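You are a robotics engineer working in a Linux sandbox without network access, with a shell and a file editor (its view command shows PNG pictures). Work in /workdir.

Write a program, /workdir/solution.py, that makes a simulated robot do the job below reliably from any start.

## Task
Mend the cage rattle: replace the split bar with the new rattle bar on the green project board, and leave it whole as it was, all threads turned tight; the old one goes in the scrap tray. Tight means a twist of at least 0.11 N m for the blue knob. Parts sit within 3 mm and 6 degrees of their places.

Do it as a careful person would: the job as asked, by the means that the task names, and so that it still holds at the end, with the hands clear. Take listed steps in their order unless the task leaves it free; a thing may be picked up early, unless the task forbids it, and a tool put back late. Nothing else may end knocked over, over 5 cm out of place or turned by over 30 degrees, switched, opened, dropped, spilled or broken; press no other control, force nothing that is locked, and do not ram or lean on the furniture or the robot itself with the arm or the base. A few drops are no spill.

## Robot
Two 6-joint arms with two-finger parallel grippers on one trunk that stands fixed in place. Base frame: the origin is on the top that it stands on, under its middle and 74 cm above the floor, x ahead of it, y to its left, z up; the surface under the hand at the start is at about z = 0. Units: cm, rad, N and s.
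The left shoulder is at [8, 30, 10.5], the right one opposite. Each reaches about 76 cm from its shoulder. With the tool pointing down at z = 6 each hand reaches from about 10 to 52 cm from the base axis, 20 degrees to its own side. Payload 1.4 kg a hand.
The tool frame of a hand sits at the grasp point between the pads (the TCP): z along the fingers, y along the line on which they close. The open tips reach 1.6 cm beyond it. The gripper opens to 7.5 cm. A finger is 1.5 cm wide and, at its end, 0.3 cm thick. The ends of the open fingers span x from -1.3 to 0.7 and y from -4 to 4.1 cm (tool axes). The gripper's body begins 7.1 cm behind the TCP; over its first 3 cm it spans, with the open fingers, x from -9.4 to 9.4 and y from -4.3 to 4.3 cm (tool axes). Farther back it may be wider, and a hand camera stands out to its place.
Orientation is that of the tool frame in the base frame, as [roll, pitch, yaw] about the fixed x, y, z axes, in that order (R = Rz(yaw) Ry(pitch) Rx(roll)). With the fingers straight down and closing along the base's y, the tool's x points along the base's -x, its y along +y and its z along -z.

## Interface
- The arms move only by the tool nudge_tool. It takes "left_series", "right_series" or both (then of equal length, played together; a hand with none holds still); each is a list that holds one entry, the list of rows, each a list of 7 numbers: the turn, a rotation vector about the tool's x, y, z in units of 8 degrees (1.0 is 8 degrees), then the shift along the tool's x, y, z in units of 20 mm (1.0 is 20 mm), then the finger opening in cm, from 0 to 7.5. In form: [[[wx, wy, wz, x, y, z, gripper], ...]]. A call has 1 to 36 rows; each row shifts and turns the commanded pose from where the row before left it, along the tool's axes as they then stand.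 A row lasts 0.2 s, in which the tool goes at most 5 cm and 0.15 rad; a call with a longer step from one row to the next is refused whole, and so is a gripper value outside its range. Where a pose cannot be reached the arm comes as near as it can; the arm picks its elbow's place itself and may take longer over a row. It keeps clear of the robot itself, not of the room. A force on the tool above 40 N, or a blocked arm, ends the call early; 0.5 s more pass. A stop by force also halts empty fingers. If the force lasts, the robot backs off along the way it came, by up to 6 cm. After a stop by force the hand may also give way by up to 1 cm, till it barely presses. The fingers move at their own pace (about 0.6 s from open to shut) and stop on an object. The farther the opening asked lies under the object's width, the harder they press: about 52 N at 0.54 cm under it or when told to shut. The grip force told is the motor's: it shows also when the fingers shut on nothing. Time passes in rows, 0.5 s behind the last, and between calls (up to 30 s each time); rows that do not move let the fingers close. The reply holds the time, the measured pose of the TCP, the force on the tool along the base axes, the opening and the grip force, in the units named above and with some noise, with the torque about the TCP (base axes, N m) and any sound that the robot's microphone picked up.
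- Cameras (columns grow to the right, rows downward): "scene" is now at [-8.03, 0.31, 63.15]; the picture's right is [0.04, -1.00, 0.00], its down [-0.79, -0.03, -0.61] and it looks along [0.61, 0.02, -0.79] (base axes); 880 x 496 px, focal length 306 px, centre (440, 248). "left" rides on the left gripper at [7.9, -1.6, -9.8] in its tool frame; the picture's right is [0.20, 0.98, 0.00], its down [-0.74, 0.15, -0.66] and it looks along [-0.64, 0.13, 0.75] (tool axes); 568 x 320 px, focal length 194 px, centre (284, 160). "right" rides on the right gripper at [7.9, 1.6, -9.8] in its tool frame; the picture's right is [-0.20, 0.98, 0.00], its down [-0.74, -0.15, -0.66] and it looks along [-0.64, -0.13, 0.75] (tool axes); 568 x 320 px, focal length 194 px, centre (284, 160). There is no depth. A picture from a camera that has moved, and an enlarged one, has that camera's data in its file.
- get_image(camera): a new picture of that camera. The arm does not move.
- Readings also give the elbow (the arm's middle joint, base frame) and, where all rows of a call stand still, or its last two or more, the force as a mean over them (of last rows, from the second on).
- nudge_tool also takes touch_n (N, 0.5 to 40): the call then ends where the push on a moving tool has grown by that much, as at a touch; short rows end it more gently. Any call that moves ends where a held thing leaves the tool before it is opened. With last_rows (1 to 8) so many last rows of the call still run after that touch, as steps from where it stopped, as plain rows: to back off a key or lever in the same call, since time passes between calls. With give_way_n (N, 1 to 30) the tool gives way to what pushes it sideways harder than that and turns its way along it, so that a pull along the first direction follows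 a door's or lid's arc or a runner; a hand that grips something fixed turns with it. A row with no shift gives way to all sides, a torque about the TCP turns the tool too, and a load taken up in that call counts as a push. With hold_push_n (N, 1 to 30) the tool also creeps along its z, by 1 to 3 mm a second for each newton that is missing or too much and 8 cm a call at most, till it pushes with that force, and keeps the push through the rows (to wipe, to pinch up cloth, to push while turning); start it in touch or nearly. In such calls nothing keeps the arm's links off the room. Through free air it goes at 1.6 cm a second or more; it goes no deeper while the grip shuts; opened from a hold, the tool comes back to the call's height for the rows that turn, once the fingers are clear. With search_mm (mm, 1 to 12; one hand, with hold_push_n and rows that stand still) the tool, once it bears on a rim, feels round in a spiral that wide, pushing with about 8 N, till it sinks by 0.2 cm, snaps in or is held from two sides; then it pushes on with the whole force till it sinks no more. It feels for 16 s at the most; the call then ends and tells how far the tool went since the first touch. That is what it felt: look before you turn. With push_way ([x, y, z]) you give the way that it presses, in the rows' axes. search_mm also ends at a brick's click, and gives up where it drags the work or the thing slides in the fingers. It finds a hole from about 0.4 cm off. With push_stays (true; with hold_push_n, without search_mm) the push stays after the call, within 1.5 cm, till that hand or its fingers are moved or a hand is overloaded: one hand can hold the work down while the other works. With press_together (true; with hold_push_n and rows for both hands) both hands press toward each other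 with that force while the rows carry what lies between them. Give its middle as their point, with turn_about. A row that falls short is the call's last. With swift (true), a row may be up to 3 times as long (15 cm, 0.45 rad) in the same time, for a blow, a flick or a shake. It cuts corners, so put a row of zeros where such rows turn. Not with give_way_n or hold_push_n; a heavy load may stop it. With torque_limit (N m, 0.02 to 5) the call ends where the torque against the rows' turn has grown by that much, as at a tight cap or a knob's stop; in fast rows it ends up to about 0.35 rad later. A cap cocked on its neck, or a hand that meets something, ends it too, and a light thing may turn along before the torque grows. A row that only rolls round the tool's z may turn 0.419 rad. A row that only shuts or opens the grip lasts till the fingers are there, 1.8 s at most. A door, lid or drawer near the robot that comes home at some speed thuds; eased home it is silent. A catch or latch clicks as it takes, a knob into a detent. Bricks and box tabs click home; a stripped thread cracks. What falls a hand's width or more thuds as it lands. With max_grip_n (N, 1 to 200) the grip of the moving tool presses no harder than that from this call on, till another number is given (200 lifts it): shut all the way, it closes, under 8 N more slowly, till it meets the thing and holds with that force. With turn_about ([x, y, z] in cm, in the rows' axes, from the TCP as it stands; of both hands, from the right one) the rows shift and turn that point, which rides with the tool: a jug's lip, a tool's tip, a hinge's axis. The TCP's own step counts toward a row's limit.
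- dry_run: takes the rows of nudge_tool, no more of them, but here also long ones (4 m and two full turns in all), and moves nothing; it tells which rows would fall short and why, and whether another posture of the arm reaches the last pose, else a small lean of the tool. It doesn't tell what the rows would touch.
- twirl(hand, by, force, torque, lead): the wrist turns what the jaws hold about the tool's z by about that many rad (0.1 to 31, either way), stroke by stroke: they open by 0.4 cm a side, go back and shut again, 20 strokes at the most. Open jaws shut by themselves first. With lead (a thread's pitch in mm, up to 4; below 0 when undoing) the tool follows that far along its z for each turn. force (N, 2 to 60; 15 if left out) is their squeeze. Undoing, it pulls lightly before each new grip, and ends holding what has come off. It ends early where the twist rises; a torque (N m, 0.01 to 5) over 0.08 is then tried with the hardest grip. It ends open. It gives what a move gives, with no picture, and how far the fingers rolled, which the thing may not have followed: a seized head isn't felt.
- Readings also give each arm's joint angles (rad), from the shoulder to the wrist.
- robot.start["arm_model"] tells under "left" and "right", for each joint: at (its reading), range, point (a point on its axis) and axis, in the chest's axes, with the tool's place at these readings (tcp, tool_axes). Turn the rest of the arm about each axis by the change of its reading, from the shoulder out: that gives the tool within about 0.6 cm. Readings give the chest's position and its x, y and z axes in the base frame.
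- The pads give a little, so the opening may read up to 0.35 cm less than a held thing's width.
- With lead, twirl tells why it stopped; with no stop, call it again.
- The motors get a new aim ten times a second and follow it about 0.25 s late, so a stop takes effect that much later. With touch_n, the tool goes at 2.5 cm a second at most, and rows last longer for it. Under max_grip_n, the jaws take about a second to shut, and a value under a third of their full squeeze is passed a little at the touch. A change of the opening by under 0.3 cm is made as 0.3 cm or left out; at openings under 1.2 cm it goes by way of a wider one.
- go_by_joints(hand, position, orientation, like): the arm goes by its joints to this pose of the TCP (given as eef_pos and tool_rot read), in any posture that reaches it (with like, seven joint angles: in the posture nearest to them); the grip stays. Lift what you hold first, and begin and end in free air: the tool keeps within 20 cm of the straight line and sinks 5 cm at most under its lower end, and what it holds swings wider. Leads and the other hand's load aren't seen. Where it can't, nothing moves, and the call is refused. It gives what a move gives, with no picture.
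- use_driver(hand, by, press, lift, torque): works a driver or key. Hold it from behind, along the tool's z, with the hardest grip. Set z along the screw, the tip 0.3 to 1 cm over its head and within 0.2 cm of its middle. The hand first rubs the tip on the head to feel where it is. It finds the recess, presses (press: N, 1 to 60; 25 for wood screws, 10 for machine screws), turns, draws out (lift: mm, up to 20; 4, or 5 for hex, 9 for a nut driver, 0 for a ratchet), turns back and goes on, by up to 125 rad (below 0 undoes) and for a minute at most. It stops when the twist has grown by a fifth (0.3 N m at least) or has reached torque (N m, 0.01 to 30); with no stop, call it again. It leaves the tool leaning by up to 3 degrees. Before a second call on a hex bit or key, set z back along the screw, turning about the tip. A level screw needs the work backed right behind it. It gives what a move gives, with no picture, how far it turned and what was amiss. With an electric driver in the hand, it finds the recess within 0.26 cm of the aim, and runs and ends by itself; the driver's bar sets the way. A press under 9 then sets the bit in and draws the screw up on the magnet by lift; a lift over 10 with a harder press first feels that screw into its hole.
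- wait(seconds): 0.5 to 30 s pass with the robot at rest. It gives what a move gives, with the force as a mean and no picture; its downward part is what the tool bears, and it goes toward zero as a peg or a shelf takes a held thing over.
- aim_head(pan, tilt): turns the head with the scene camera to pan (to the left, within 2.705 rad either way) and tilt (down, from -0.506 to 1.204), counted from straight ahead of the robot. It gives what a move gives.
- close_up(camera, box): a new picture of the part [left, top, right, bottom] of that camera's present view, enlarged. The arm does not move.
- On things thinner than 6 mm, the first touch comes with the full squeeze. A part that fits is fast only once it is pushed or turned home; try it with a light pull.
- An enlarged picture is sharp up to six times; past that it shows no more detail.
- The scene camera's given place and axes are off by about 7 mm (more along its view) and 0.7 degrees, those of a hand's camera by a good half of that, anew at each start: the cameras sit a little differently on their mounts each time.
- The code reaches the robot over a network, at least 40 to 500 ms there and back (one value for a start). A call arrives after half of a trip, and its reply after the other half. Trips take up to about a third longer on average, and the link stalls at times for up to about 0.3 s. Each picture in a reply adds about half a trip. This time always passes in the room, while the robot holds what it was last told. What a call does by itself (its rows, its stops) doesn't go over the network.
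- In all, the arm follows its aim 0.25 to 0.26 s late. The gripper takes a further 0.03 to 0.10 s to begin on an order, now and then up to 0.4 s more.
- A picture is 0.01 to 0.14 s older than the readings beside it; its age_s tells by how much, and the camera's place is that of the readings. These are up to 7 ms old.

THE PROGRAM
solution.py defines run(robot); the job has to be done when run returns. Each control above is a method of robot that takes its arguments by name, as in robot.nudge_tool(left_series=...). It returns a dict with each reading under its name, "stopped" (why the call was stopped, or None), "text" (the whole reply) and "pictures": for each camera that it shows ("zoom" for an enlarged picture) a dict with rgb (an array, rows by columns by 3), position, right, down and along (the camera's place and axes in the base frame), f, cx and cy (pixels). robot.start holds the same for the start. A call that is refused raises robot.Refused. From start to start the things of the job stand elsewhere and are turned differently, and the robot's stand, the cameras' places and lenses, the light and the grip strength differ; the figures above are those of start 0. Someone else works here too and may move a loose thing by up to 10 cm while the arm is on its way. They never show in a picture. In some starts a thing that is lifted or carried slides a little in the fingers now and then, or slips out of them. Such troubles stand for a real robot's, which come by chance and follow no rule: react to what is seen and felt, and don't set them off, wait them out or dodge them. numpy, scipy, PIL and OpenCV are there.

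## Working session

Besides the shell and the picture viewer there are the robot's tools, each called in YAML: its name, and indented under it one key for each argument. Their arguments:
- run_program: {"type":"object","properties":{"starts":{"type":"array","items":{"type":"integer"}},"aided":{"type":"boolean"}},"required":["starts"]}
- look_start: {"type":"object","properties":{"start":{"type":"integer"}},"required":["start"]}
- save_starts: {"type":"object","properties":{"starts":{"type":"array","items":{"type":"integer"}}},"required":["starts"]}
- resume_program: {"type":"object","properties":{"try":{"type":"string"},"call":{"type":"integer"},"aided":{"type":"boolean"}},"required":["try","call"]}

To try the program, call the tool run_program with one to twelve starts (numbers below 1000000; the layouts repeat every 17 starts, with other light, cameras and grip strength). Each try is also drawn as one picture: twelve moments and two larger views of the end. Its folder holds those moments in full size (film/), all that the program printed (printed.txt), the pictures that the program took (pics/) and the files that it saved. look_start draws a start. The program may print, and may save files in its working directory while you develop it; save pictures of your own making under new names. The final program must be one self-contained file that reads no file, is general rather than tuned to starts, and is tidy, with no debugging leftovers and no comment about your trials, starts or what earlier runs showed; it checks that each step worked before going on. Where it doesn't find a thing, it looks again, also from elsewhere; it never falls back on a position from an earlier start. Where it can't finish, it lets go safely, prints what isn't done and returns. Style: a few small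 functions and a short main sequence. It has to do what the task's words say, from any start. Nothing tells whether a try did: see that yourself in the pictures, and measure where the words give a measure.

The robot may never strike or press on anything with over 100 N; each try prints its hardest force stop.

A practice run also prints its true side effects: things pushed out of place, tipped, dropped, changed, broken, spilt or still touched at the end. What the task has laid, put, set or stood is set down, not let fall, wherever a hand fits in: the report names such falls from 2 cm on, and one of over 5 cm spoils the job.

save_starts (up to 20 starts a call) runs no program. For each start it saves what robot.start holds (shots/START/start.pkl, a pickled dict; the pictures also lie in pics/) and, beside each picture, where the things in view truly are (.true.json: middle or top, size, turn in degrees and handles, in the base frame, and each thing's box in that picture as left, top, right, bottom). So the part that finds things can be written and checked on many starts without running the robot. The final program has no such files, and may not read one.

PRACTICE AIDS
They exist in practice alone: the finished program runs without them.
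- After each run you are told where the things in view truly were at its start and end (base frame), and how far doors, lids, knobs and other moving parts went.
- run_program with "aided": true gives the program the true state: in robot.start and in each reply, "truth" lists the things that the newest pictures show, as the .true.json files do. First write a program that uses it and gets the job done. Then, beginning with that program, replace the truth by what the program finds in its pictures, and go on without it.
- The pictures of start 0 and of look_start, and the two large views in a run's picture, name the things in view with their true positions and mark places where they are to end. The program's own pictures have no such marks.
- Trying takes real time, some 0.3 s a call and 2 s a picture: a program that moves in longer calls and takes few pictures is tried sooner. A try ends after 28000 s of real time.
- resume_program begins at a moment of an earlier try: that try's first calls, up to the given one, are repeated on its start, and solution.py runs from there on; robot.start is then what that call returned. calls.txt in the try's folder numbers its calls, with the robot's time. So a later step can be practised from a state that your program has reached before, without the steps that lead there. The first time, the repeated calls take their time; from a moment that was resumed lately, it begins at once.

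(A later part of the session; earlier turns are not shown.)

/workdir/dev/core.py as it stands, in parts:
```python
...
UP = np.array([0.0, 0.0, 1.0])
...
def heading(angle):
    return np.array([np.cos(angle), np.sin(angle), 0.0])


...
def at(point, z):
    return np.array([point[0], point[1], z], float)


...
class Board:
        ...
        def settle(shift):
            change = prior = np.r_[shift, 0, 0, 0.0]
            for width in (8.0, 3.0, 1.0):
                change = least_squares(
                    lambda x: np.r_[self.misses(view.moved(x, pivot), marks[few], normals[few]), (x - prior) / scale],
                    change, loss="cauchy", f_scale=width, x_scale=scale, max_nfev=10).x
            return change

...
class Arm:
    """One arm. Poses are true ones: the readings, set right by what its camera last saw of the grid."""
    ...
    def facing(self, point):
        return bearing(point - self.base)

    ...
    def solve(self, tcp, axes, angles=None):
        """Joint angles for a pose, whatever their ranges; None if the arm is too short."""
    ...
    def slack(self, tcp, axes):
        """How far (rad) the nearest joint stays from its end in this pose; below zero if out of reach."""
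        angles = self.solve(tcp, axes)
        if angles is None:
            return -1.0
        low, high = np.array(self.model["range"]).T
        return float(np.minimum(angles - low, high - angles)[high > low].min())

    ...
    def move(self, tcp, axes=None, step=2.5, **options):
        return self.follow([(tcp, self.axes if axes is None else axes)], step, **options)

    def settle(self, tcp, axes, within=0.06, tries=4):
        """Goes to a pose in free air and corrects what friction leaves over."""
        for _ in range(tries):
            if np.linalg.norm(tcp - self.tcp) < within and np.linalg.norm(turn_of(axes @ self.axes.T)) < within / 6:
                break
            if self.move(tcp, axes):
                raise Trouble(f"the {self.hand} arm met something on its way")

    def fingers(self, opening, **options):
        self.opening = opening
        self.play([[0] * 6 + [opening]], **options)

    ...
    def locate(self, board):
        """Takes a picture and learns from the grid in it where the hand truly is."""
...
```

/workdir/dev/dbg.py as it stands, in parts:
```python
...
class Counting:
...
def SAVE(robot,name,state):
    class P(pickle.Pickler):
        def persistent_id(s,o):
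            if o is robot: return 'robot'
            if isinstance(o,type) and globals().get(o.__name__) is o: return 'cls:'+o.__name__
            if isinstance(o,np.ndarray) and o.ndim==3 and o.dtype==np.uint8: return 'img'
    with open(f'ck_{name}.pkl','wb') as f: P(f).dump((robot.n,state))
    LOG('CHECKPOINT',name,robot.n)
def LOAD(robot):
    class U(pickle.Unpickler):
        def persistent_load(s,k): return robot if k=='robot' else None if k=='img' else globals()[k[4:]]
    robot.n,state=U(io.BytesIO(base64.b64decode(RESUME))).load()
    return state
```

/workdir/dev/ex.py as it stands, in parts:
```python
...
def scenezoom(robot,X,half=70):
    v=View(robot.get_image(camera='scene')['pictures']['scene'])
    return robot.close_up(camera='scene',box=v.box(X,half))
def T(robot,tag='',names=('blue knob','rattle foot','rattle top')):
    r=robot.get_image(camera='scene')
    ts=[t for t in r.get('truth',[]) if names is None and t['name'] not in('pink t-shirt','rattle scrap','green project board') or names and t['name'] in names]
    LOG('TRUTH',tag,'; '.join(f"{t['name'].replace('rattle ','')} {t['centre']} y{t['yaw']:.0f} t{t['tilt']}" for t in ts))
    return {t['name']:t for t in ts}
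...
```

```bash
cd /workdir/dev; cat dbg.py ex.py build.sh; cat e12.py; cat mont.py
```

```text
np.set_printoptions(precision=2, suppress=True, linewidth=250)
def LOG(*a):
    with open('log.txt','a') as f: print(*a,file=f)
def TRACE(s,options):
    r=s.reply
    extra=[l[:400] for l in r['text'].split('\n') if not l.startswith(('left_','right_','chest','head','t:')) and 'joints allow' not in l]
    A=s.axes
    LOG(s.hand[0],'t',r.get('t'),'p',s.tcp,'yaw %.0f'%np.degrees(bearing(A[:,1])-np.pi/2),'z',A[:2,2],'F',s.reading('contact_force'),'M',s.reading('moment'),'w',s.width,s.reading('finger_force'),{k:v for k,v in options.items() if k!='push_way'} or '',r['stopped'] or '',extra or '')
def TRUTH(robot,tag=''):
    r=robot.get_image(camera='scene')
    out={}
    for t in r.get('truth',[]):
        if t['name'] in('pink t-shirt','rattle scrap','green project board'): continue
        out.setdefault(t['name'],[]).append(t)
    LOG('TRUTH',tag,'; '.join(f"{t['name'].replace('rattle ','')} {t['centre']} y{t['yaw']:.0f} t{t['tilt']}" for v in out.values() for t in v))
    return out
import pickle, base64, io
RESUME=None
class Counting:
    def __init__(s,robot,n=0):
        s._r=robot;s.n=n;s.start=robot.start;s.Refused=robot.Refused
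    def __getattr__(s,k):
        f=getattr(s._r,k)
        def g(**kw):
            s.n+=1
            return f(**kw)
        return g
def SAVE(robot,name,state):
    class P(pickle.Pickler):
        def persistent_id(s,o):
            if o is robot: return 'robot'
            if isinstance(o,type) and globals().get(o.__name__) is o: return 'cls:'+o.__name__
            if isinstance(o,np.ndarray) and o.ndim==3 and o.dtype==np.uint8: return 'img'
    with open(f'ck_{name}.pkl','wb') as f: P(f).dump((robot.n,state))
    LOG('CHECKPOINT',name,robot.n)
def LOAD(robot):
    class U(pickle.Unpickler):
        def persistent_load(s,k): return robot if k=='robot' else None if k=='img' else globals()[k[4:]]
    robot.n,state=U(io.BytesIO(base64.b64decode(RESUME))).load()
    return state
def setup(robot):
    c=np.array([t for t in robot.start['truth'] if t['name']=='green project board'][0]['centre'])
    board=Board(c,0)
    robot.aim_head(pan=float(np.arctan2(c[1], c[0]+8)), tilt=0.95)
    arms=[]
    for hand,sg in (('left',1),('right',-1)):
        A=Arm(robot,hand)
        A.move(np.array([33,31*sg,15.]),pointing_down(0.6*sg))
        LOG(A.find_fingers());arms.append(A)
    return c,board,arms
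def scenezoom(robot,X,half=70):
    v=View(robot.get_image(camera='scene')['pictures']['scene'])
    return robot.close_up(camera='scene',box=v.box(X,half))
def T(robot,tag='',names=('blue knob','rattle foot','rattle top')):
    r=robot.get_image(camera='scene')
    ts=[t for t in r.get('truth',[]) if names is None and t['name'] not in('pink t-shirt','rattle scrap','green project board') or names and t['name'] in names]
    LOG('TRUTH',tag,'; '.join(f"{t['name'].replace('rattle ','')} {t['centre']} y{t['yaw']:.0f} t{t['tilt']}" for t in ts))
    return {t['name']:t for t in ts}
def sideways(yaw,sg,pitch=0.):
    z=heading(yaw)*np.cos(pitch)-UP*np.sin(pitch);y=sg*(UP*np.cos(pitch)+heading(yaw)*np.sin(pitch))
    return np.c_[np.cross(y,z),y,z]
#!/bin/bash
# build.sh "files" [checkpoint]
cd /workdir/dev; cat $1 > ../solution.py
if [ -n "$2" ]; then echo "RESUME='$(base64 -w0 ../runs/$2)'" >> ../solution.py; fi
python3 -m py_compile ../solution.py
def run(robot):
    robot=Counting(robot)
    c,board,L,R=LOAD(robot)
    a=L.facing(c);lean=0.2
    k=c
    ax=pointing_down(a,lean);p=at(k,11.9)-0.2*heading(a)
    L.move(p+[0,0,0.3],ax);L.locate(board);L.settle(p,ax,0.1,6)
    L.fingers(0,max_grip_n=50)
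    def step(ang,push,n=4):
        way=[float(x) for x in L.axes.T@-UP]
        w=L.axes.T@UP*ang/n/np.radians(8);about=[float(x) for x in L.axes.T@(at(k,11)-L.tcp)]
        L.play([[*w,0,0,0,0]]*n+[[0]*7]*5,hold_push_n=push,push_way=way,turn_about=about,push_stays=True)
        T(robot,'Mz %.2f Fz %.0f yaw %.1f'%(L.reading('moment')[2],L.reading('contact_force')[2],np.degrees(bearing(L.axes[:,1]))))
    step(0,15)
    for i in range(9): step(0.1,15)
    for i in range(20): step(-0.1,15)
    L.fingers(4.5);T(robot,'open',None)
import sys,cv2,numpy as np
out=sys.argv[1];cols=int(sys.argv[2]);w=int(sys.argv[3])
ims=[]
for f in sys.argv[4:]:
    im=cv2.imread(f);im=cv2.resize(im,(w,int(w*320/568)),interpolation=cv2.INTER_AREA)
    cv2.putText(im,f.split('/')[-1][:-4],(3,14),0,0.45,(0,255,255),1);ims.append(im)
while len(ims)%cols: ims.append(np.zeros_like(ims[0]))
cv2.imwrite(out,np.vstack([np.hstack(ims[i:i+cols]) for i in range(0,len(ims),cols)]))
```

View /workdir/start0/pics/000_scene.png

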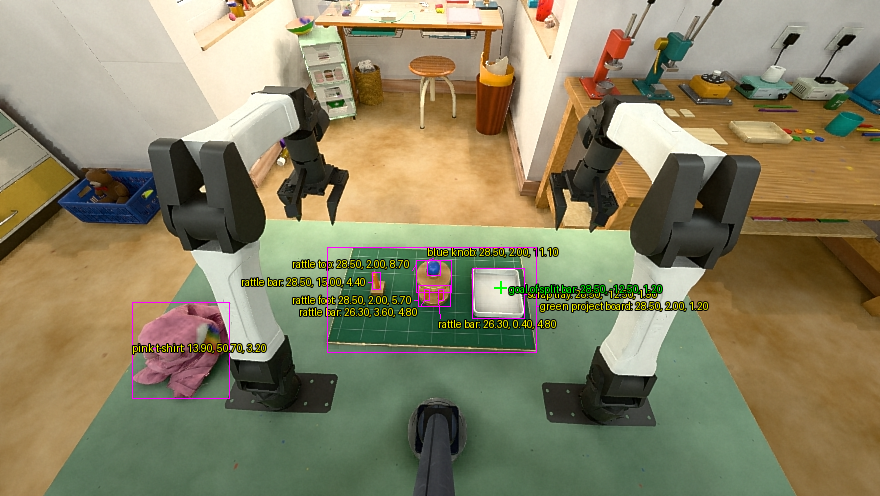

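```bash
cd /workdir; cat start0/pics/000_scene.true.json 2>/dev/null | head -c 3000; ls start0/pics shots/0/pics; ls runs/013_start0 runs/013_start0/pics | head -80; cat runs/015_start0/log.txt | cut -c1-260
```

```text
shots/0/pics:
000_left.json
000_left.png
000_left.true.json
000_right.json
000_right.png
000_right.true.json
000_scene.json
000_scene.png
000_scene.true.json

start0/pics:
000_left.json
000_left.png
000_right.json
000_right.png
000_scene.json
000_scene.png
runs/013_start0:
calls.txt
ck_knobdown.pkl
ck_topoff.pkl
film
film.png
log.txt
pics
printed.txt
solution.py

runs/013_start0/pics:
192_left.json
192_left.png
200_scene.json
200_scene.png
203_scene.json
203_scene.png
213_scene.json
213_scene.png
216_scene.json
216_scene.png
228_scene.json
228_scene.png
231_scene.json
231_scene.png
243_scene.json
243_scene.png
246_scene.json
246_scene.png
249_left.json
249_left.png
259_scene.json
259_scene.png
262_scene.json
262_scene.png
273_scene.json
273_scene.png
276_scene.json
276_scene.png
286_scene.json
286_scene.png
289_scene.json
289_scene.png
298_scene.json
298_scene.png
300_scene.json
300_scene.png
301_zoom.json
301_zoom.png
303_left.json
303_left.png
305_left.json
305_left.png
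309_scene.json
309_scene.png
311_left.json
311_left.png
316_left.json
316_left.png
322_scene.json
322_scene.png
324_scene.json
324_scene.png
326_scene.json
326_scene.png
328_scene.json
328_scene.png
330_scene.json
330_scene.png
332_scene.json
332_scene.png
333_scene.json
333_scene.png
334_zoom.json
334_zoom.png
336_scene.json
336_scene.png
337_zoom.json
337_zoom.png
l t 12.6 p [27.75  2.15 12.12] yaw -54 z [ 0.09 -0.15] F [ 1.6 -2.6  1.7] M [ 0.    0.05 -0.04] w 4.49 0.1   
  register [-0.23  0.01 -0.21] [-0.27 -0.05 -1.99] 1505 0.96
l t 13.6 p [28.3   2.23 11.84] yaw -51 z [ 0.13 -0.15] F [ 1.3 -3.5  0.6] M [ 0.04  0.07 -0.03] w 4.49 0.1   
l t 14.4 p [28.44  2.18 11.85] yaw -51 z [ 0.13 -0.16] F [-2.6  0.7 -1.6] M [ 0.    0.06 -0.06] w 4.49 0.1   
l t 15.2 p [28.7   1.98 12.03] yaw -51 z [ 0.13 -0.16] F [-4.3  2.6 -1.8] M [-0.04 -0.04  0.05] w 4.49 0.0   
l t 16.1 p [28.44  2.07 11.88] yaw -51 z [ 0.13 -0.15] F [ 1.7 -1.7  1.1] M [ 0.   -0.04  0.03] w 4.49 0.0   
l t 16.8 p [28.4   2.18 11.82] yaw -51 z [ 0.13 -0.15] F [ 3.6 -3.1  1.5] M [ 0.01 -0.04  0.02] w 4.49 0.0   
l t 18.4 p [28.24  2.14 11.83] yaw -51 z [ 0.12 -0.15] F [ 2.9 -3.6  0.7] M [ 0.03 -0.01  0.  ] w 2.67 51.8 {'max_grip_n': 50}  
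l t 20.7 p [28.14  2.1  11.54] yaw -51 z [ 0.13 -0.17] F [-0.9  1.4 16.7] M [ 0.34 -0.13  0.01] w 2.67 52.2 {'hold_push_n': 15, 'push_way': [0.19507480029444005, 0.003918562477462911, 0.9807805397529907], 'turn_about': [-0.1056651223710696, 0.11888042399244812
TRUTH Mz 0.01 Fz 17 yaw 38.6 top [28.5, 2.0, 8.7] y90 t0; blue knob [28.5, 2.0, 11.1] y90 t0; foot [28.5, 2.0, 5.7] y90 t0
l t 23.3 p [28.21  2.15 11.55] yaw -47 z [ 0.14 -0.16] F [ 0.4  0.1 17.7] M [ 0.05 -0.22 -0.06] w 2.67 51.9 {'hold_push_n': 15, 'push_way': [0.21246412745898094, 0.005522251261092618, 0.9771532629450086], 'turn_about': [-0.18213196411366098, 0.2227763939538668
TRUTH Mz -0.06 Fz 18 yaw 43.1 top [28.5, 1.9, 8.7] y91 t0; blue knob [28.5, 2.0, 11.1] y94 t0; foot [28.5, 2.0, 5.7] y90 t0
l t 25.8 p [28.21  2.11 11.55] yaw -41 z [ 0.16 -0.14] F [-1.4  0.1 16.8] M [ 0.17 -0.15 -0.08] w 2.67 52.0 {'hold_push_n': 15, 'push_way': [0.2120138286907765, 0.004666405816213781, 0.9772555249782987], 'turn_about': [-0.18486765896681764, 0.11292087224661859
TRUTH Mz -0.08 Fz 17 yaw 48.8 top [28.5, 2.0, 8.7] y93 t0; blue knob [28.5, 2.0, 11.1] y100 t0; foot [28.5, 2.0, 5.7] y90 t0
l t 28.3 p [28.2   2.05 11.57] yaw -36 z [ 0.17 -0.13] F [-1.2 -0.6 17.5] M [ 0.25 -0.13 -0.12] w 2.67 52.1 {'hold_push_n': 15, 'push_way': [0.21226603325567966, 0.00483849751718115, 0.9771999386346936], 'turn_about': [-0.16821822881743476, 0.11195003763676055
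TRUTH Mz -0.12 Fz 18 yaw 54.3 top [28.5, 2.0, 8.7] y95 t0; blue knob [28.5, 2.0, 11.1] y105 t0; foot [28.5, 2.0, 5.7] y90 t0
l t 30.9 p [28.19  2.01 11.59] yaw -30 z [ 0.18 -0.11] F [-1.   0.5 14.7] M [ 0.25 -0.12 -0.07] w 2.67 52.7 {'hold_push_n': 15, 'push_way': [0.21294732680331993, 0.00567072045678707, 0.9770472245172158], 'turn_about': [-0.14621008461247495, 0.13881837701580346
TRUTH Mz -0.07 Fz 15 yaw 59.9 top [28.5, 2.0, 8.7] y99 t0; blue knob [28.5, 2.0, 11.1] y111 t0; foot [28.5, 2.0, 5.7] y90 t0
l t 33.4 p [28.18  1.96 11.56] yaw -24 z [ 0.19 -0.1 ] F [-1.6  1.9 14.4] M [ 0.21 -0.11 -0.11] w 2.67 52.1 {'hold_push_n': 15, 'push_way': [0.2134913433715675, 0.006323054650198386, 0.9769244931340744], 'turn_about': [-0.1421494283643646, 0.15163658145642903,
TRUTH Mz -0.11 Fz 14 yaw 65.7 top [28.5, 2.0, 8.7] y103 t0; blue knob [28.5, 2.0, 11.1] y117 t0; foot [28.5, 2.0, 5.7] y90 t0
l t 35.9 p [28.1   1.91 11.5 ] yaw -18 z [ 0.2  -0.07] F [ 1.8 -2.1 17.7] M [ 0.33  0.03 -0.13] w 2.67 52.7 {'hold_push_n': 15, 'push_way': [0.213876133804345, 0.007831300542986292, 0.9768293966300796], 'turn_about': [-0.15036098837586973, 0.1737059119738359, 
TRUTH Mz -0.13 Fz 18 yaw 71.6 top [28.5, 2.0, 8.6] y108 t0; blue knob [28.4, 2.0, 11.0] y123 t0; foot [28.4, 2.0, 5.6] y91 t0
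l t 38.5 p [28.19  1.88 11.55] yaw -13 z [ 0.21 -0.05] F [-1.3  2.1 11.4] M [ 0.28  0.05 -0.12] w 2.67 51.0 {'hold_push_n': 15, 'push_way': [0.21190969885315744, 0.006233655443703212, 0.9772693697603273], 'turn_about': [-0.23854642397558556, 0.2160496272663252
TRUTH Mz -0.12 Fz 11 yaw 77.2 top [28.5, 2.0, 8.6] y112 t0; blue knob [28.4, 2.0, 11.0] y128 t0; foot [28.4, 2.0, 5.6] y92 t0
l t 41.0 p [28.19  1.85 11.55] yaw -7 z [ 0.21 -0.04] F [-0.7  0.2 14.5] M [ 0.31  0.02 -0.13] w 2.67 52.0 {'hold_push_n': 15, 'push_way': [0.21311783254517314, 0.007999660350119965, 0.9769937537597176], 'turn_about': [-0.15384593265109095, 0.19096656184204255
TRUTH Mz -0.13 Fz 14 yaw 82.5 top [28.5, 2.0, 8.6] y112 t0; blue knob [28.4, 2.0, 11.0] y134 t0; foot [28.4, 2.0, 5.6] y92 t0
l t 43.5 p [28.2   1.81 11.59] yaw -1 z [ 0.21 -0.01] F [-1.8  1.4 12.4] M [ 0.2  -0.12 -0.12] w 2.67 52.0 {'hold_push_n': 15, 'push_way': [0.2124557259249203, 0.010946633541796737, 0.9771093775702854], 'turn_about': [-0.16626820299957565, 0.19595641650361156,
TRUTH Mz -0.12 Fz 12 yaw 88.7 top [28.5, 2.0, 8.7] y113 t0; blue knob [28.4, 2.0, 11.1] y140 t0; foot [28.4, 2.0, 5.7] y92 t0
l t 46.0 p [28.14  1.81 11.6 ] yaw -5 z [ 0.21 -0.03] F [-2.9  2.9 13.4] M [-0.02 -0.15  0.04] w 2.67 51.9 {'hold_push_n': 15, 'push_way': [0.21185802280660804, 0.009425126070069944, 0.9772550051910767], 'turn_about': [-0.16564343481221117, 0.203363555146235, 
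TRUTH Mz 0.04 Fz 13 yaw 84.6 top [28.5, 2.0, 8.7] y109 t0; blue knob [28.4, 2.0, 11.1] y136 t0; foot [28.4, 2.0, 5.7] y93 t0
l t 48.6 p [28.13  1.84 11.51] yaw -11 z [ 0.2  -0.05] F [-2.3  0.9 13.9] M [0.3  0.   0.03] w 2.67 52.2 {'hold_push_n': 15, 'push_way': [0.20745494628841565, 0.009460527048294656, 0.9781988262558962], 'turn_about': [-0.2104717481297632, 0.2296084455036249, 0.
TRUTH Mz 0.03 Fz 14 yaw 78.7 top [28.5, 2.0, 8.6] y104 t0; blue knob [28.4, 2.0, 11.0] y130 t0; foot [28.4, 2.0, 5.6] y93 t0
l t 51.1 p [28.15  1.89 11.59] yaw -17 z [ 0.2  -0.07] F [-2.3  3.4 13.8] M [-0.02 -0.19  0.05] w 2.67 51.6 {'hold_push_n': 15, 'push_way': [0.21073619776994856, 0.009644871664329834, 0.9774953868944946], 'turn_about': [-0.21841332193127744, 0.2351530499537874
TRUTH Mz 0.05 Fz 14 yaw 73.3 top [28.5, 2.0, 8.7] y98 t0; blue knob [28.4, 2.0, 11.1] y125 t0; foot [28.4, 2.0, 5.7] y93 t0
l t 53.6 p [28.15  1.95 11.51] yaw -23 z [ 0.19 -0.09] F [-1.2  0.9 16.5] M [ 0.26 -0.18  0.04] w 2.67 52.5 {'hold_push_n': 15, 'push_way': [0.207000737826467, 0.008967908995691052, 0.9782996837102205], 'turn_about': [-0.17647490754254552, 0.2122841581608846, 
TRUTH Mz 0.04 Fz 16 yaw 67.3 top [28.5, 2.0, 8.6] y93 t0; blue knob [28.5, 2.1, 11.1] y119 t0; foot [28.5, 2.1, 5.7] y92 t0
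l t 56.2 p [28.12  1.96 11.47] yaw -28 z [ 0.18 -0.11] F [ 0.7 -1.3 18.9] M [0.18 0.09 0.1 ] w 2.67 51.9 {'hold_push_n': 15, 'push_way': [0.20898982342107933, 0.00929038897809962, 0.9778736842655271], 'turn_about': [-0.19177771961930076, 0.1869574933827079, 0.
TRUTH Mz 0.10 Fz 19 yaw 61.7 top [28.5, 2.0, 8.6] y88 t0; blue knob [28.5, 2.1, 11.0] y114 t0; foot [28.5, 2.1, 5.6] y92 t0
l t 58.7 p [28.14  1.98 11.48] yaw -34 z [ 0.17 -0.13] F [-0.3 -0.5 17.4] M [ 0.28 -0.03  0.07] w 2.67 52.0 {'hold_push_n': 15, 'push_way': [0.20999662419762602, 0.007729200045832095, 0.9776715590075363], 'turn_about': [-0.2114384124535589, 0.21978798919372944
TRUTH Mz 0.07 Fz 17 yaw 56.0 top [28.6, 2.0, 8.6] y84 t0; blue knob [28.6, 2.0, 11.0] y109 t0; foot [28.6, 2.0, 5.6] y91 t0
l t 61.2 p [28.14  1.99 11.55] yaw -39 z [ 0.16 -0.14] F [-0.4  1.5 14.7] M [-0.03  0.01  0.11] w 2.67 52.1 {'hold_push_n': 15, 'push_way': [0.21338794460273539, 0.008685399360555467, 0.9769289375057642], 'turn_about': [-0.1797307952525014, 0.22289849102695192
TRUTH Mz 0.11 Fz 15 yaw 50.6 top [28.6, 2.0, 8.7] y80 t0; blue knob [28.6, 2.0, 11.1] y103 t0; foot [28.6, 2.0, 5.7] y91 t0
l t 63.8 p [28.17  2.04 11.54] yaw -45 z [ 0.14 -0.15] F [ 0.1  0.4 16.3] M [0.06 0.01 0.06] w 2.67 52.1 {'hold_push_n': 15, 'push_way': [0.210923777708352, 0.00768092064943258, 0.9774723338566613], 'turn_about': [-0.15105033228802764, 0.2413729613848624, 0.58
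TRUTH Mz 0.06 Fz 16 yaw 44.8 top [28.6, 2.0, 8.7] y75 t0; blue knob [28.6, 2.1, 11.1] y98 t0; foot [28.6, 2.1, 5.7] y90 t0
l t 66.3 p [28.19  2.12 11.47] yaw -51 z [ 0.13 -0.17] F [-0.8  2.3 14.5] M [-0.07  0.13  0.12] w 2.67 52.3 {'hold_push_n': 15, 'push_way': [0.20951987204363898, 0.007210727606397233, 0.9777778012545473], 'turn_about': [-0.1428375921386347, 0.21114962505969598
TRUTH Mz 0.12 Fz 14 yaw 39.3 top [28.7, 2.0, 8.6] y70 t0; blue knob [28.6, 2.1, 11.0] y92 t0; foot [28.6, 2.1, 5.6] y89 t0
l t 68.8 p [28.2   2.14 11.43] yaw -56 z [ 0.12 -0.18] F [-1.7  3.2 17. ] M [-0.13  0.03  0.17] w 2.67 52.2 {'hold_push_n': 15, 'push_way': [0.21053964639177564, 0.005697643593679516, 0.9775687158224116], 'turn_about': [-0.1847062954175922, 0.1674086145821523,
TRUTH Mz 0.17 Fz 17 yaw 33.8 top [28.7, 2.0, 8.6] y67 t0; blue knob [28.6, 2.1, 11.0] y87 t0; foot [28.6, 2.1, 5.6] y89 t0
l t 71.4 p [28.24  2.16 11.51] yaw -62 z [ 0.1  -0.19] F [-1.4  1.1 15.7] M [ 0.11 -0.06  0.19] w 2.67 52.3 {'hold_push_n': 15, 'push_way': [0.21227474235052918, 0.0029587331249481446, 0.9772055462686883], 'turn_about': [-0.18623467444420075, 0.173550263537383
TRUTH Mz 0.19 Fz 16 yaw 28.4 top [28.7, 2.0, 8.7] y64 t0; blue knob [28.6, 2.1, 11.1] y82 t0; foot [28.6, 2.1, 5.7] y89 t0
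l t 73.9 p [28.33  2.19 11.5 ] yaw -67 z [ 0.08 -0.2 ] F [-1.3  1.  15.5] M [ 0.   -0.1   0.19] w 2.67 51.9 {'hold_push_n': 15, 'push_way': [0.2131832604779597, 0.0029721717961553, 0.9770077091030419], 'turn_about': [-0.15020437364736616, 0.15501423267086273, 
TRUTH Mz 0.19 Fz 16 yaw 22.5 top [28.8, 2.0, 8.7] y63 t0; blue knob [28.7, 2.1, 11.1] y76 t0; foot [28.7, 2.1, 5.7] y87 t0
l t 76.4 p [28.37  2.18 11.48] yaw -74 z [ 0.06 -0.21] F [ 0.5  1.3 17.7] M [-0.02  0.02  0.14] w 2.67 52.5 {'hold_push_n': 15, 'push_way': [0.21340209724984535, 0.0019174886850860289, 0.9769625725310479], 'turn_about': [-0.1287598852264537, 0.0861631545582123
TRUTH Mz 0.14 Fz 18 yaw 16.5 top [28.8, 2.0, 8.7] y62 t0; blue knob [28.7, 2.1, 11.1] y70 t0; foot [28.7, 2.1, 5.7] y86 t0
l t 79.0 p [28.42  2.25 11.41] yaw -79 z [ 0.04 -0.21] F [ 0.6 -0.7 16. ] M [ 0.19 -0.02  0.11] w 2.67 51.7 {'hold_push_n': 15, 'push_way': [0.2145067275042404, -0.0011190520808350274, 0.9767218701236478], 'turn_about': [-0.10188183678660344, 0.073946746233942
TRUTH Mz 0.11 Fz 16 yaw 11.0 top [28.8, 2.0, 8.6] y62 t0; blue knob [28.7, 2.1, 11.0] y65 t0; foot [28.7, 2.1, 5.6] y85 t0
l t 81.5 p [28.42  2.23 11.44] yaw -85 z [ 0.02 -0.22] F [ 0.1  1.2 18.1] M [0.03 0.04 0.18] w 2.67 51.7 {'hold_push_n': 15, 'push_way': [0.21567359225823315, -0.0005971945397201733, 0.9764653321859846], 'turn_about': [-0.16626868236074205, 0.03147814481218466
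TRUTH Mz 0.18 Fz 18 yaw 5.2 top [28.8, 2.0, 8.6] y60 t0; blue knob [28.7, 2.1, 11.1] y59 t0; foot [28.7, 2.1, 5.7] y84 t0
l t 84.0 p [28.43  2.21 11.43] yaw -90 z [-0.   -0.22] F [-0.8  1.  17.4] M [ 0.17 -0.07  0.19] w 2.67 52.3 {'hold_push_n': 15, 'push_way': [0.21675132475485137, -0.00012059127305534901, 0.9762268428366108], 'turn_about': [-0.1354273769314143, 0.05945962854694
TRUTH Mz 0.19 Fz 17 yaw -0.5 top [28.8, 1.9, 8.6] y57 t0; blue knob [28.7, 2.0, 11.1] y53 t0; foot [28.7, 2.0, 5.7] y82 t0
l t 86.6 p [28.45  2.2  11.43] yaw -97 z [-0.03 -0.21] F [-0.3 -0.1 16.3] M [0.12 0.05 0.09] w 2.67 52.1 {'hold_push_n': 15, 'push_way': [0.21536841487413624, 0.0011369970395851462, 0.9765322079236852], 'turn_about': [-0.11192124922711812, 0.07292024743082351,
TRUTH Mz 0.09 Fz 16 yaw -6.6 top [28.7, 1.9, 8.6] y56 t0; blue knob [28.7, 2.0, 11.1] y47 t0; foot [28.7, 2.0, 5.7] y80 t0
l t 89.1 p [28.46  2.21 11.44] yaw -102 z [-0.04 -0.21] F [-1.2  1.4 15.5] M [0.1  0.04 0.17] w 2.67 51.7 {'hold_push_n': 15, 'push_way': [0.21391576878376642, 0.0006101816295707246, 0.976851918943707], 'turn_about': [-0.09643950055636404, 0.07348700254545572,
TRUTH Mz 0.17 Fz 16 yaw -11.8 top [28.7, 1.9, 8.6] y54 t0; blue knob [28.7, 2.0, 11.1] y42 t0; foot [28.7, 2.0, 5.7] y79 t0
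l t 91.7 p [28.5   2.24 11.38] yaw -108 z [-0.07 -0.2 ] F [-1.8  1.8 12.6] M [-0.05 -0.38  0.14] w 2.67 52.1 {'hold_push_n': 15, 'push_way': [0.21402171040120155, 0.0008689417377727526, 0.9768285174057799], 'turn_about': [-0.09854063274150718, 0.08300665533454
TRUTH Mz 0.14 Fz 13 yaw -18.1 top [28.7, 1.9, 8.6] y52 t0; blue knob [28.7, 2.0, 11.0] y36 t0; foot [28.7, 2.0, 5.6] y77 t0
l t 94.2 p [28.51  2.26 11.34] yaw -114 z [-0.09 -0.2 ] F [-0.3 -1.2 17.2] M [0.29 0.21 0.07] w 2.67 52.0 {'hold_push_n': 15, 'push_way': [0.21164487801027185, 0.00682663852520449, 0.9773227934610125], 'turn_about': [-0.14241867320504478, 0.07769752790863697, 
TRUTH Mz 0.07 Fz 17 yaw -23.6 top [28.7, 1.9, 8.6] y53 t0; blue knob [28.6, 2.0, 11.0] y30 t0; foot [28.6, 2.0, 5.6] y77 t0
l t 95.3 p [28.5   2.37 10.81] yaw -114 z [-0.09 -0.18] F [0.3 1.2 0.8] M [ 0.   -0.04  0.03] w 4.47 0.1   
TRUTH open bar [30.4, 3.9, 4.8] y66 t10; bar [27.3, 4.3, 4.8] y48 t10; bar [26.0, 1.4, 4.8] y61 t10; bar [28.5, 15.0, 4.4] y90 t0; top [28.6, 1.9, 8.7] y53 t1; blue knob [28.6, 2.0, 11.1] y28 t0; foot [28.6, 2.0, 5.7] y77 t0; scrap tray [28.5, -12.5, 1.9] y90 
```

```bash
cd /workdir; cat runs/015_start0/printed.txt | head; cat shots/0/pics/000_scene.true.json | head -c 1500; echo; cat > dev/off.py <<'E'
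import pickle,sys
sys.path.insert(0,'/workdir/dev')
exec(open('/workdir/dev/core.py').read())
def LOG(*a): pass
np.set_printoptions(precision=2,suppress=True,linewidth=200)
class Fake:
    def __init__(s,n=0): s.start=pickle.load(open(f'/workdir/shots/{n}/start.pkl','rb'))
def sideways(yaw,sg,pitch=0.):
    z=heading(yaw)*np.cos(pitch)-UP*np.sin(pitch);y=sg*(UP*np.cos(pitch)+heading(yaw)*np.sin(pitch))
    return np.c_[np.cross(y,z),y,z]
E
cat > dev/t6.py <<'E'
exec(open('/workdir/dev/off.py').read())
r=Fake()
for k,v in r.start['arm_model']['left'].items(): print(k,np.array(v))
for c in ([28.5,2],[33.5,-3],[38.5,2]):
  for hand in('left','right'):
    A=Arm(r,hand);a=A.facing(at(c,0))
    print(c,hand,'facing %.0f'%np.degrees(a))
    for pitch in (20,30,40):
      for sg in (1,-1):
        out=[]
        for d in range(-80,81,20):
            yaw=a+np.radians(d);ax=sideways(yaw,sg,np.radians(pitch))
            tip=at(c,8.7)-2.6*heading(yaw)
            q=A.solve(tip-1.6*ax[:,2],ax)
            out.append(A.slack(tip-1.6*ax[:,2],ax))
        print('   ',pitch,sg,np.array(out))
E
python3 dev/t6.py
```

```text
{"time_s": 0.0, "things": [{"name": "rattle bar", "centre": [26.3, 3.6, 4.8], "size": [1.0, 1.0, 7.2], "yaw": 90.0, "tilt": 0, "foot_top_z": [1.2, 8.4], "box": [424, 289, 429, 300]}, {"name": "rattle bar", "centre": [26.3, 0.4, 4.8], "size": [1.0, 1.0, 7.2], "yaw": 90.0, "tilt": 0, "foot_top_z": [1.2, 8.4], "box": [438, 289, 443, 300]}, {"name": "rattle bar", "centre": [28.5, 15.0, 4.4], "size": [1.0, 1.0, 7.2], "yaw": 90.0, "tilt": 0, "foot_top_z": [0.8, 8.0], "box": [372, 272, 380, 289]}, {"name": "rattle top", "centre": [28.5, 2.0, 8.7], "size": [7.4, 7.4, 2.6], "yaw": 90.0, "tilt": 0, "foot_top_z": [7.3, 10.0], "box": [416, 260, 451, 292]}, {"name": "blue knob",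 "centre": [28.5, 2.0, 11.1], "size": [2.8, 2.8, 2.2], "yaw": 90.0, "tilt": 0, "foot_top_z": [10.0, 12.2], "box": [427, 260, 440, 275]}, {"name": "rattle scrap", "top": [28.5, -12.5, 1.2], "size": [10.4, 11.4], "yaw": 90.0}, {"name": "scrap tray", "centre": [28.5, -12.5, 1.9], "size": [11.0, 12.0, 2.2], "yaw": 90.0, "tilt": 0, "foot_top_z": [0.8, 3.0], "box": [472, 268, 524, 318]}, {"name": "rattle foot", "centre": [28.5, 2.0, 5.7], "size": [7.4, 7.4, 9.8], "yaw": 90.0, "tilt": 0, "foot_top_z": [0.8, 10.7], "box": [418, 285, 450, 306]}, {"name": "green project board", "centre": [28.5, 2.0, 1.2], "size": [44.0, 26.0, 2.4], "yaw": 90.0, "tilt": 0, "foot_top_z": [0.0, 2.4], "box": [327, 247, 536, 352]}, {"name": "pink t-shirt", "centre": [13.9, 50.7, 3.2], "corners": [[23.3, 56.5, 0.8], [6.9, 59.1, 1.2], [4.2, 46.6, 0
at [0.01 0.43 0.   1.27 1.43 1.56 0.01]
range [[-2.58  3.02]
 [-1.54  2.06]
 [ 0.    0.  ]
 [ 0.03  3.05]
 [-1.54  1.54]
 [ 0.03  3.11]
 [-2.06  2.06]]
point [[ 6.   30.   -4.09]
 [ 8.   29.99  0.  ]
 [ 8.   29.99  0.  ]
 [19.07 29.93 23.97]
 [44.15 29.81 26.59]
 [48.16 29.79 19.22]
 [44.24 29.78 15.66]]
axis [[ 0.    0.   -1.  ]
 [ 0.01  1.    0.  ]
 [ 0.    0.    0.  ]
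 [ 0.01  1.    0.  ]
 [ 0.01  1.    0.  ]
 [ 1.   -0.01  0.01]
 [-0.01  0.01  1.  ]]
slides [False False False False False False False]
tcp [39.95 29.62  2.52]
tool_axes [[-1.   -0.01 -0.01]
 [-0.01  1.   -0.01]
 [ 0.01 -0.01 -1.  ]]
[28.5, 2] left facing -51
    20 1 [-1.99 -1.27 -0.2   0.07  0.08  0.29  0.41  0.32 -0.25]
    20 -1 [-0.25  0.32  0.41  0.28  0.08  0.07 -0.2  -1.27 -1.99]
    30 1 [-1.75 -1.11 -0.31  0.24  0.25  0.44  0.57  0.49 -0.06]
    30 -1 [-0.06  0.49  0.57  0.44  0.25  0.24 -0.31 -1.11 -1.75]
    40 1 [-1.56 -1.   -0.34  0.2   0.43  0.6   0.74  0.55  0.06]
    40 -1 [ 0.06  0.55  0.74  0.6   0.43  0.2  -0.34 -1.   -1.56]
[28.5, 2] right facing 55
    20 1 [-1.92 -1.1  -0.12  0.17  0.18  0.38  0.44  0.31 -0.32]
    20 -1 [-0.32  0.31  0.44  0.38  0.18  0.17 -0.12 -1.1  -1.92]
    30 1 [-1.68 -1.   -0.24  0.25  0.34  0.53  0.6   0.49 -0.11]
    30 -1 [-0.11  0.49  0.6   0.53  0.34  0.25 -0.24 -1.   -1.68]
    40 1 [-1.5  -0.93 -0.29  0.21  0.52  0.69  0.76  0.56  0.01]
    40 -1 [ 0.01  0.56  0.76  0.69  0.52  0.21 -0.29 -0.93 -1.5 ]
[33.5, -3] left facing -50
    20 1 [-1.84 -0.93 -0.05  0.3   0.31  0.51  0.48  0.32 -0.59]
    20 -1 [-0.59  0.32  0.48  0.51  0.31  0.3  -0.05 -0.93 -1.84]
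    30 1 [-1.61 -0.9  -0.19  0.26  0.46  0.65  0.63  0.49 -0.26]
    30 -1 [-0.26  0.49  0.63  0.65  0.46  0.26 -0.19 -0.9  -1.61]
    40 1 [-1.44 -0.85 -0.25  0.22  0.6   0.82  0.79  0.55 -0.13]
    40 -1 [-0.13  0.55  0.78  0.82  0.6   0.22 -0.25 -0.85 -1.44]
[33.5, -3] right facing 44
    20 1 [-1.93 -1.13 -0.13  0.15  0.16  0.36  0.44  0.31 -0.31]
    20 -1 [-0.3   0.31  0.44  0.36  0.16  0.15 -0.13 -1.13 -1.93]
    30 1 [-1.69 -1.02 -0.25  0.25  0.32  0.51  0.59  0.49 -0.1 ]
    30 -1 [-0.1   0.49  0.59  0.51  0.32  0.25 -0.25 -1.02 -1.69]
    40 1 [-1.51 -0.94 -0.3   0.21  0.5   0.68  0.76  0.56  0.02]
    40 -1 [ 0.02  0.56  0.76  0.68  0.5   0.21 -0.3  -0.94 -1.51]
[38.5, 2] left facing -41
    20 1 [-1.84 -0.93 -0.05  0.3   0.31  0.51  0.48  0.32 -0.56]
    20 -1 [-0.56  0.32  0.48  0.5   0.31  0.3  -0.05 -0.93 -1.84]
    30 1 [-1.61 -0.9  -0.19  0.26  0.46  0.65  0.63  0.49 -0.26]
    30 -1 [-0.26  0.49  0.63  0.65  0.46  0.26 -0.19 -0.9  -1.61]
    40 1 [-1.44 -0.85 -0.25  0.22  0.6   0.82  0.78  0.55 -0.13]
    40 -1 [-0.13  0.55  0.78  0.82  0.6   0.22 -0.25 -0.85 -1.44]
[38.5, 2] right facing 45
    20 1 [-1.79 -0.83 -0.02  0.32  0.41  0.6   0.51  0.32 -1.  ]
    20 -1 [-1.    0.32  0.51  0.6   0.41  0.32 -0.02 -0.83 -1.79]
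    30 1 [-1.56 -0.84 -0.16  0.26  0.56  0.75  0.65  0.5  -1.  ]
    30 -1 [-1.    0.5   0.65  0.75  0.56  0.26 -0.16 -0.84 -1.56]
    40 1 [-1.4  -0.81 -0.23  0.22  0.59  0.92  0.8   0.52 -1.  ]
    40 -1 [-1.    0.52  0.8   0.92  0.59  0.22 -0.23 -0.81 -1.4 ]
```

View /workdir/runs/013_start0/film.png

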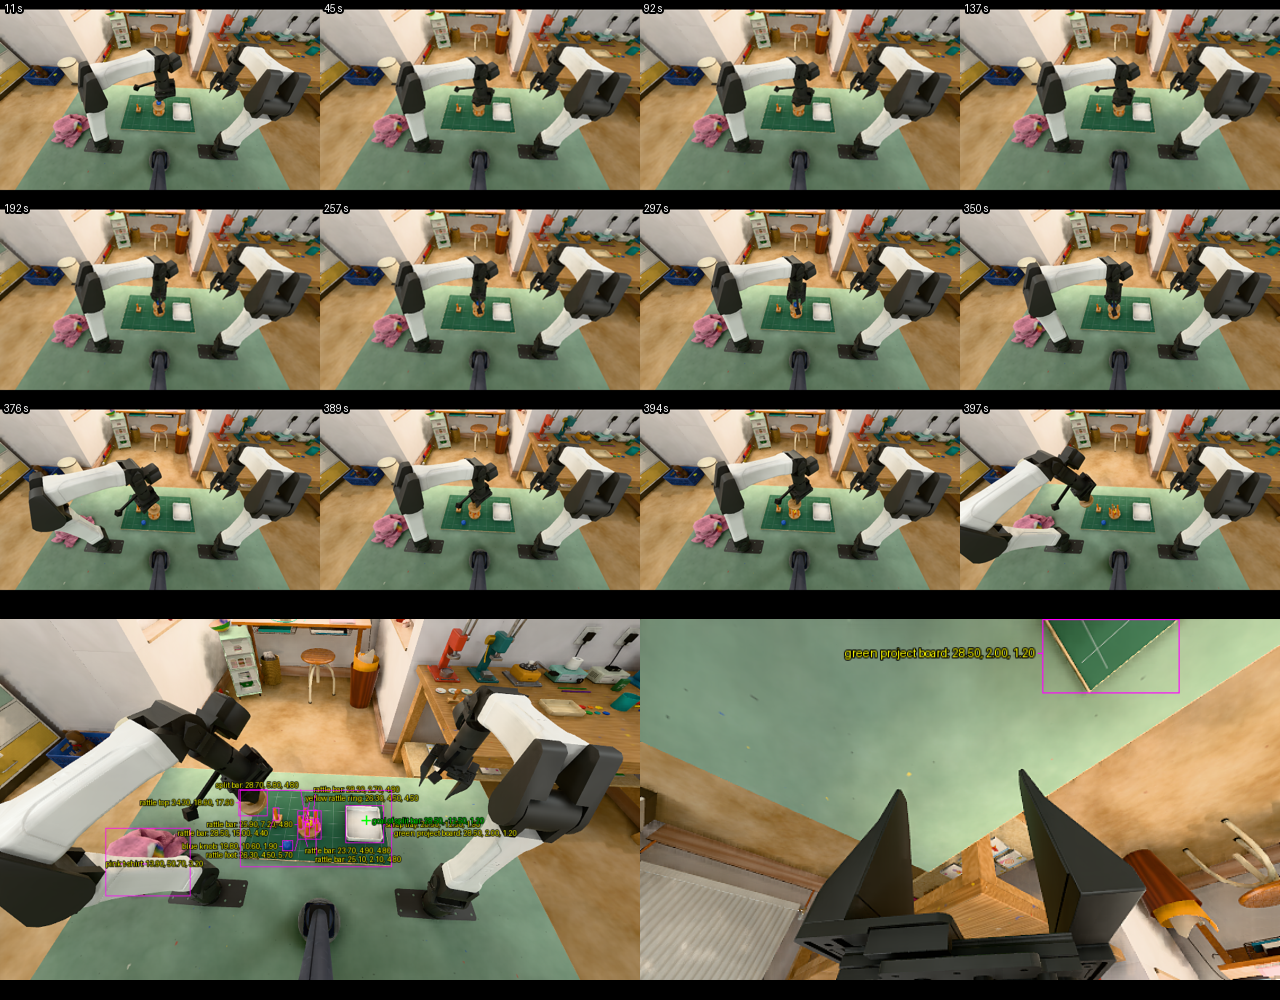

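```bash
cd /workdir; cat > dev/t7.py <<'E'
exec(open('/workdir/dev/off.py').read())
r=Fake()
for c in ([28.5,2],[33.5,-3],[38.5,2]):
  for hand,s in(('left',-1),('right',1)):
    A=Arm(r,hand);a=A.facing(at(c,0))
    print(c,hand,'facing %.0f'%np.degrees(a))
    for pitch in (0,5,10):
        out=[]
        for h in range(52,113,10):
            yaw=s*np.radians(h);ax=sideways(yaw,s,np.radians(pitch))
            tip=at(c,8)-2.3*heading(yaw)
            out.append(A.slack(tip-1.6*ax[:,2],ax))
        print('   ',pitch,np.array(out))
E
python3 dev/t7.py
cat > dev/e13.py <<'E'
def run(robot):
    robot=Counting(robot)
    c,board,L,R=LOAD(robot)
    L.lag=np.zeros(7);R.lag=np.zeros(7)
    yaw=np.radians(72);ax=sideways(yaw,1,0.1)
    tip=at(c,8)-2.4*heading(yaw);p=tip-1.6*ax[:,2]
    R.opening=3.6
    R.move(at(p-8*heading(yaw),16),sideways(yaw,1,0.5));R.locate(board)
    R.move(at(p-5*heading(yaw),11),ax);R.locate(board)
    R.settle(p-2.5*heading(yaw),ax,0.1);R.locate(board)
    R.settle(p-2.5*heading(yaw),ax,0.1);R.locate(board)
    scenezoom(robot,at(c,6),120)
    R.move(p,ax,step=0.7);R.locate(board)
    T(robot,'in',None)
    R.fingers(0,max_grip_n=50)
    T(robot,'shut',None);R.locate(board)
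    scenezoom(robot,at(c,6),120)
    SAVE(robot,'pinch',(c,board,L,R))
E
dev/build.sh "core.py dbg.py ex.py e13.py" 011_start0/ck_above.pkl
```

```text
[28.5, 2] left facing -51
    0 [-0.66 -0.49 -0.33 -0.2  -0.08 -0.53 -0.65]
    5 [-0.26 -0.13  0.02  0.21  0.22  0.08  0.07]
    10 [-0.04  0.05  0.18  0.33  0.26  0.16  0.16]
[28.5, 2] right facing 55
    0 [-0.47 -0.38 -0.26 -0.15 -0.04  0.07 -0.02]
    5 [-0.16 -0.08  0.03  0.17  0.34  0.17  0.05]
    10 [0.06 0.13 0.24 0.37 0.37 0.22 0.14]
[33.5, -3] left facing -50
    0 [-0.27 -0.19 -0.09  0.01  0.11  0.12 -0.92]
    5 [-0.02  0.06  0.16  0.3   0.31  0.15  0.05]
    10 [0.23 0.31 0.43 0.53 0.35 0.2  0.14]
[33.5, -3] right facing 44
    0 [-0.4  -0.28 -0.16 -0.05  0.06 -0.03 -0.82]
    5 [-0.09  0.02  0.17  0.32  0.15  0.05 -0.35]
    10 [ 0.11  0.22  0.36  0.36  0.21  0.14 -0.02]
[38.5, 2] left facing -41
    0 [-0.19 -0.1  -0.    0.1   0.13 -0.89 -1.16]
    5 [ 0.05  0.16  0.29  0.32  0.15  0.05 -0.63]
    10 [ 0.31  0.42  0.54  0.36  0.21  0.14 -0.25]
[38.5, 2] right facing 45
    0 [-0.14 -0.06  0.03  0.13  0.23  0.06 -0.1 ]
    5 [ 0.09  0.17  0.29  0.43  0.25  0.09 -0.22]
    10 [0.32 0.41 0.54 0.46 0.29 0.17 0.13]
```

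resume_program:
  try: "runs/011_start0"
  call: 11
  aided: true

```text
start 0: the program ran to its end; ended at 27 s after 23 calls; force stops 0; side effects: rattle top is still touched; picture: runs/016_start0/film.png
truly, at the start (base frame, cm): rattle bar middle [26.3, 3.6, 4.8], turned 90.0 degrees; rattle bar middle [26.3, 0.4, 4.8], turned 90.0 degrees; rattle bar middle [28.5, 15.0, 4.4], turned 90.0 degrees; rattle top middle [28.5, 2.0, 8.7], turned 90.0 degrees; blue knob middle [28.5, 2.0, 11.1], turned 90.0 degrees; rattle scrap top [28.5, -12.5, 1.2], turned 90.0 degrees; scrap tray middle [28.5, -12.5, 1.9], turned 90.0 degrees; rattle foot middle [28.5, 2.0, 5.7], turned 90.0 degrees; green project board middle [28.5, 2.0, 1.2], turned 90.0 degrees; pink t-shirt middle [13.9, 50.7, 3.2], its own corners (two of the hem, then the upper outer ends) [[24.1, 53.4, 0.2], [15.2, 54.9, 0.1], [6.6, 57.9, 0.3], [17.7, 41.4, 0.1]], the middle of its top edge [4.3, 47.3, 0.9], 23% lying open
truly, at the end (base frame, cm): red rattle ring middle [28.5, 2.0, 3.1], turned 90.0 degrees; yellow rattle ring middle [28.5, 2.0, 4.6], turned 90.0 degrees; rattle bar middle [29.3, 4.6, 4.8], turned 90.0 degrees; rattle bar middle [26.3, 3.6, 4.9], turned 90.0 degrees; rattle bar middle [26.3, 0.4, 5.0], turned 90.0 degrees; rattle bar middle [29.3, -0.6, 5.0], turned 90.0 degrees; rattle bar middle [28.5, 15.0, 4.4], turned 90.0 degrees; rattle top middle [28.6, 2.1, 8.8], turned 90.0 degrees; blue knob middle [28.6, 2.2, 11.3], turned 90.0 degrees; split bar middle [31.2, 2.0, 4.9], turned 90.0 degrees; rattle scrap top [28.5, -12.5, 1.2], turned 90.0 degrees; rattle foot middle [28.5, 2.0, 5.9], turned 90.0 degrees; green project board middle [28.5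, 2.0, 1.2], turned 90.0 degrees; scrap tray middle [28.5, -12.5, 1.9], turned 90.0 degrees
```

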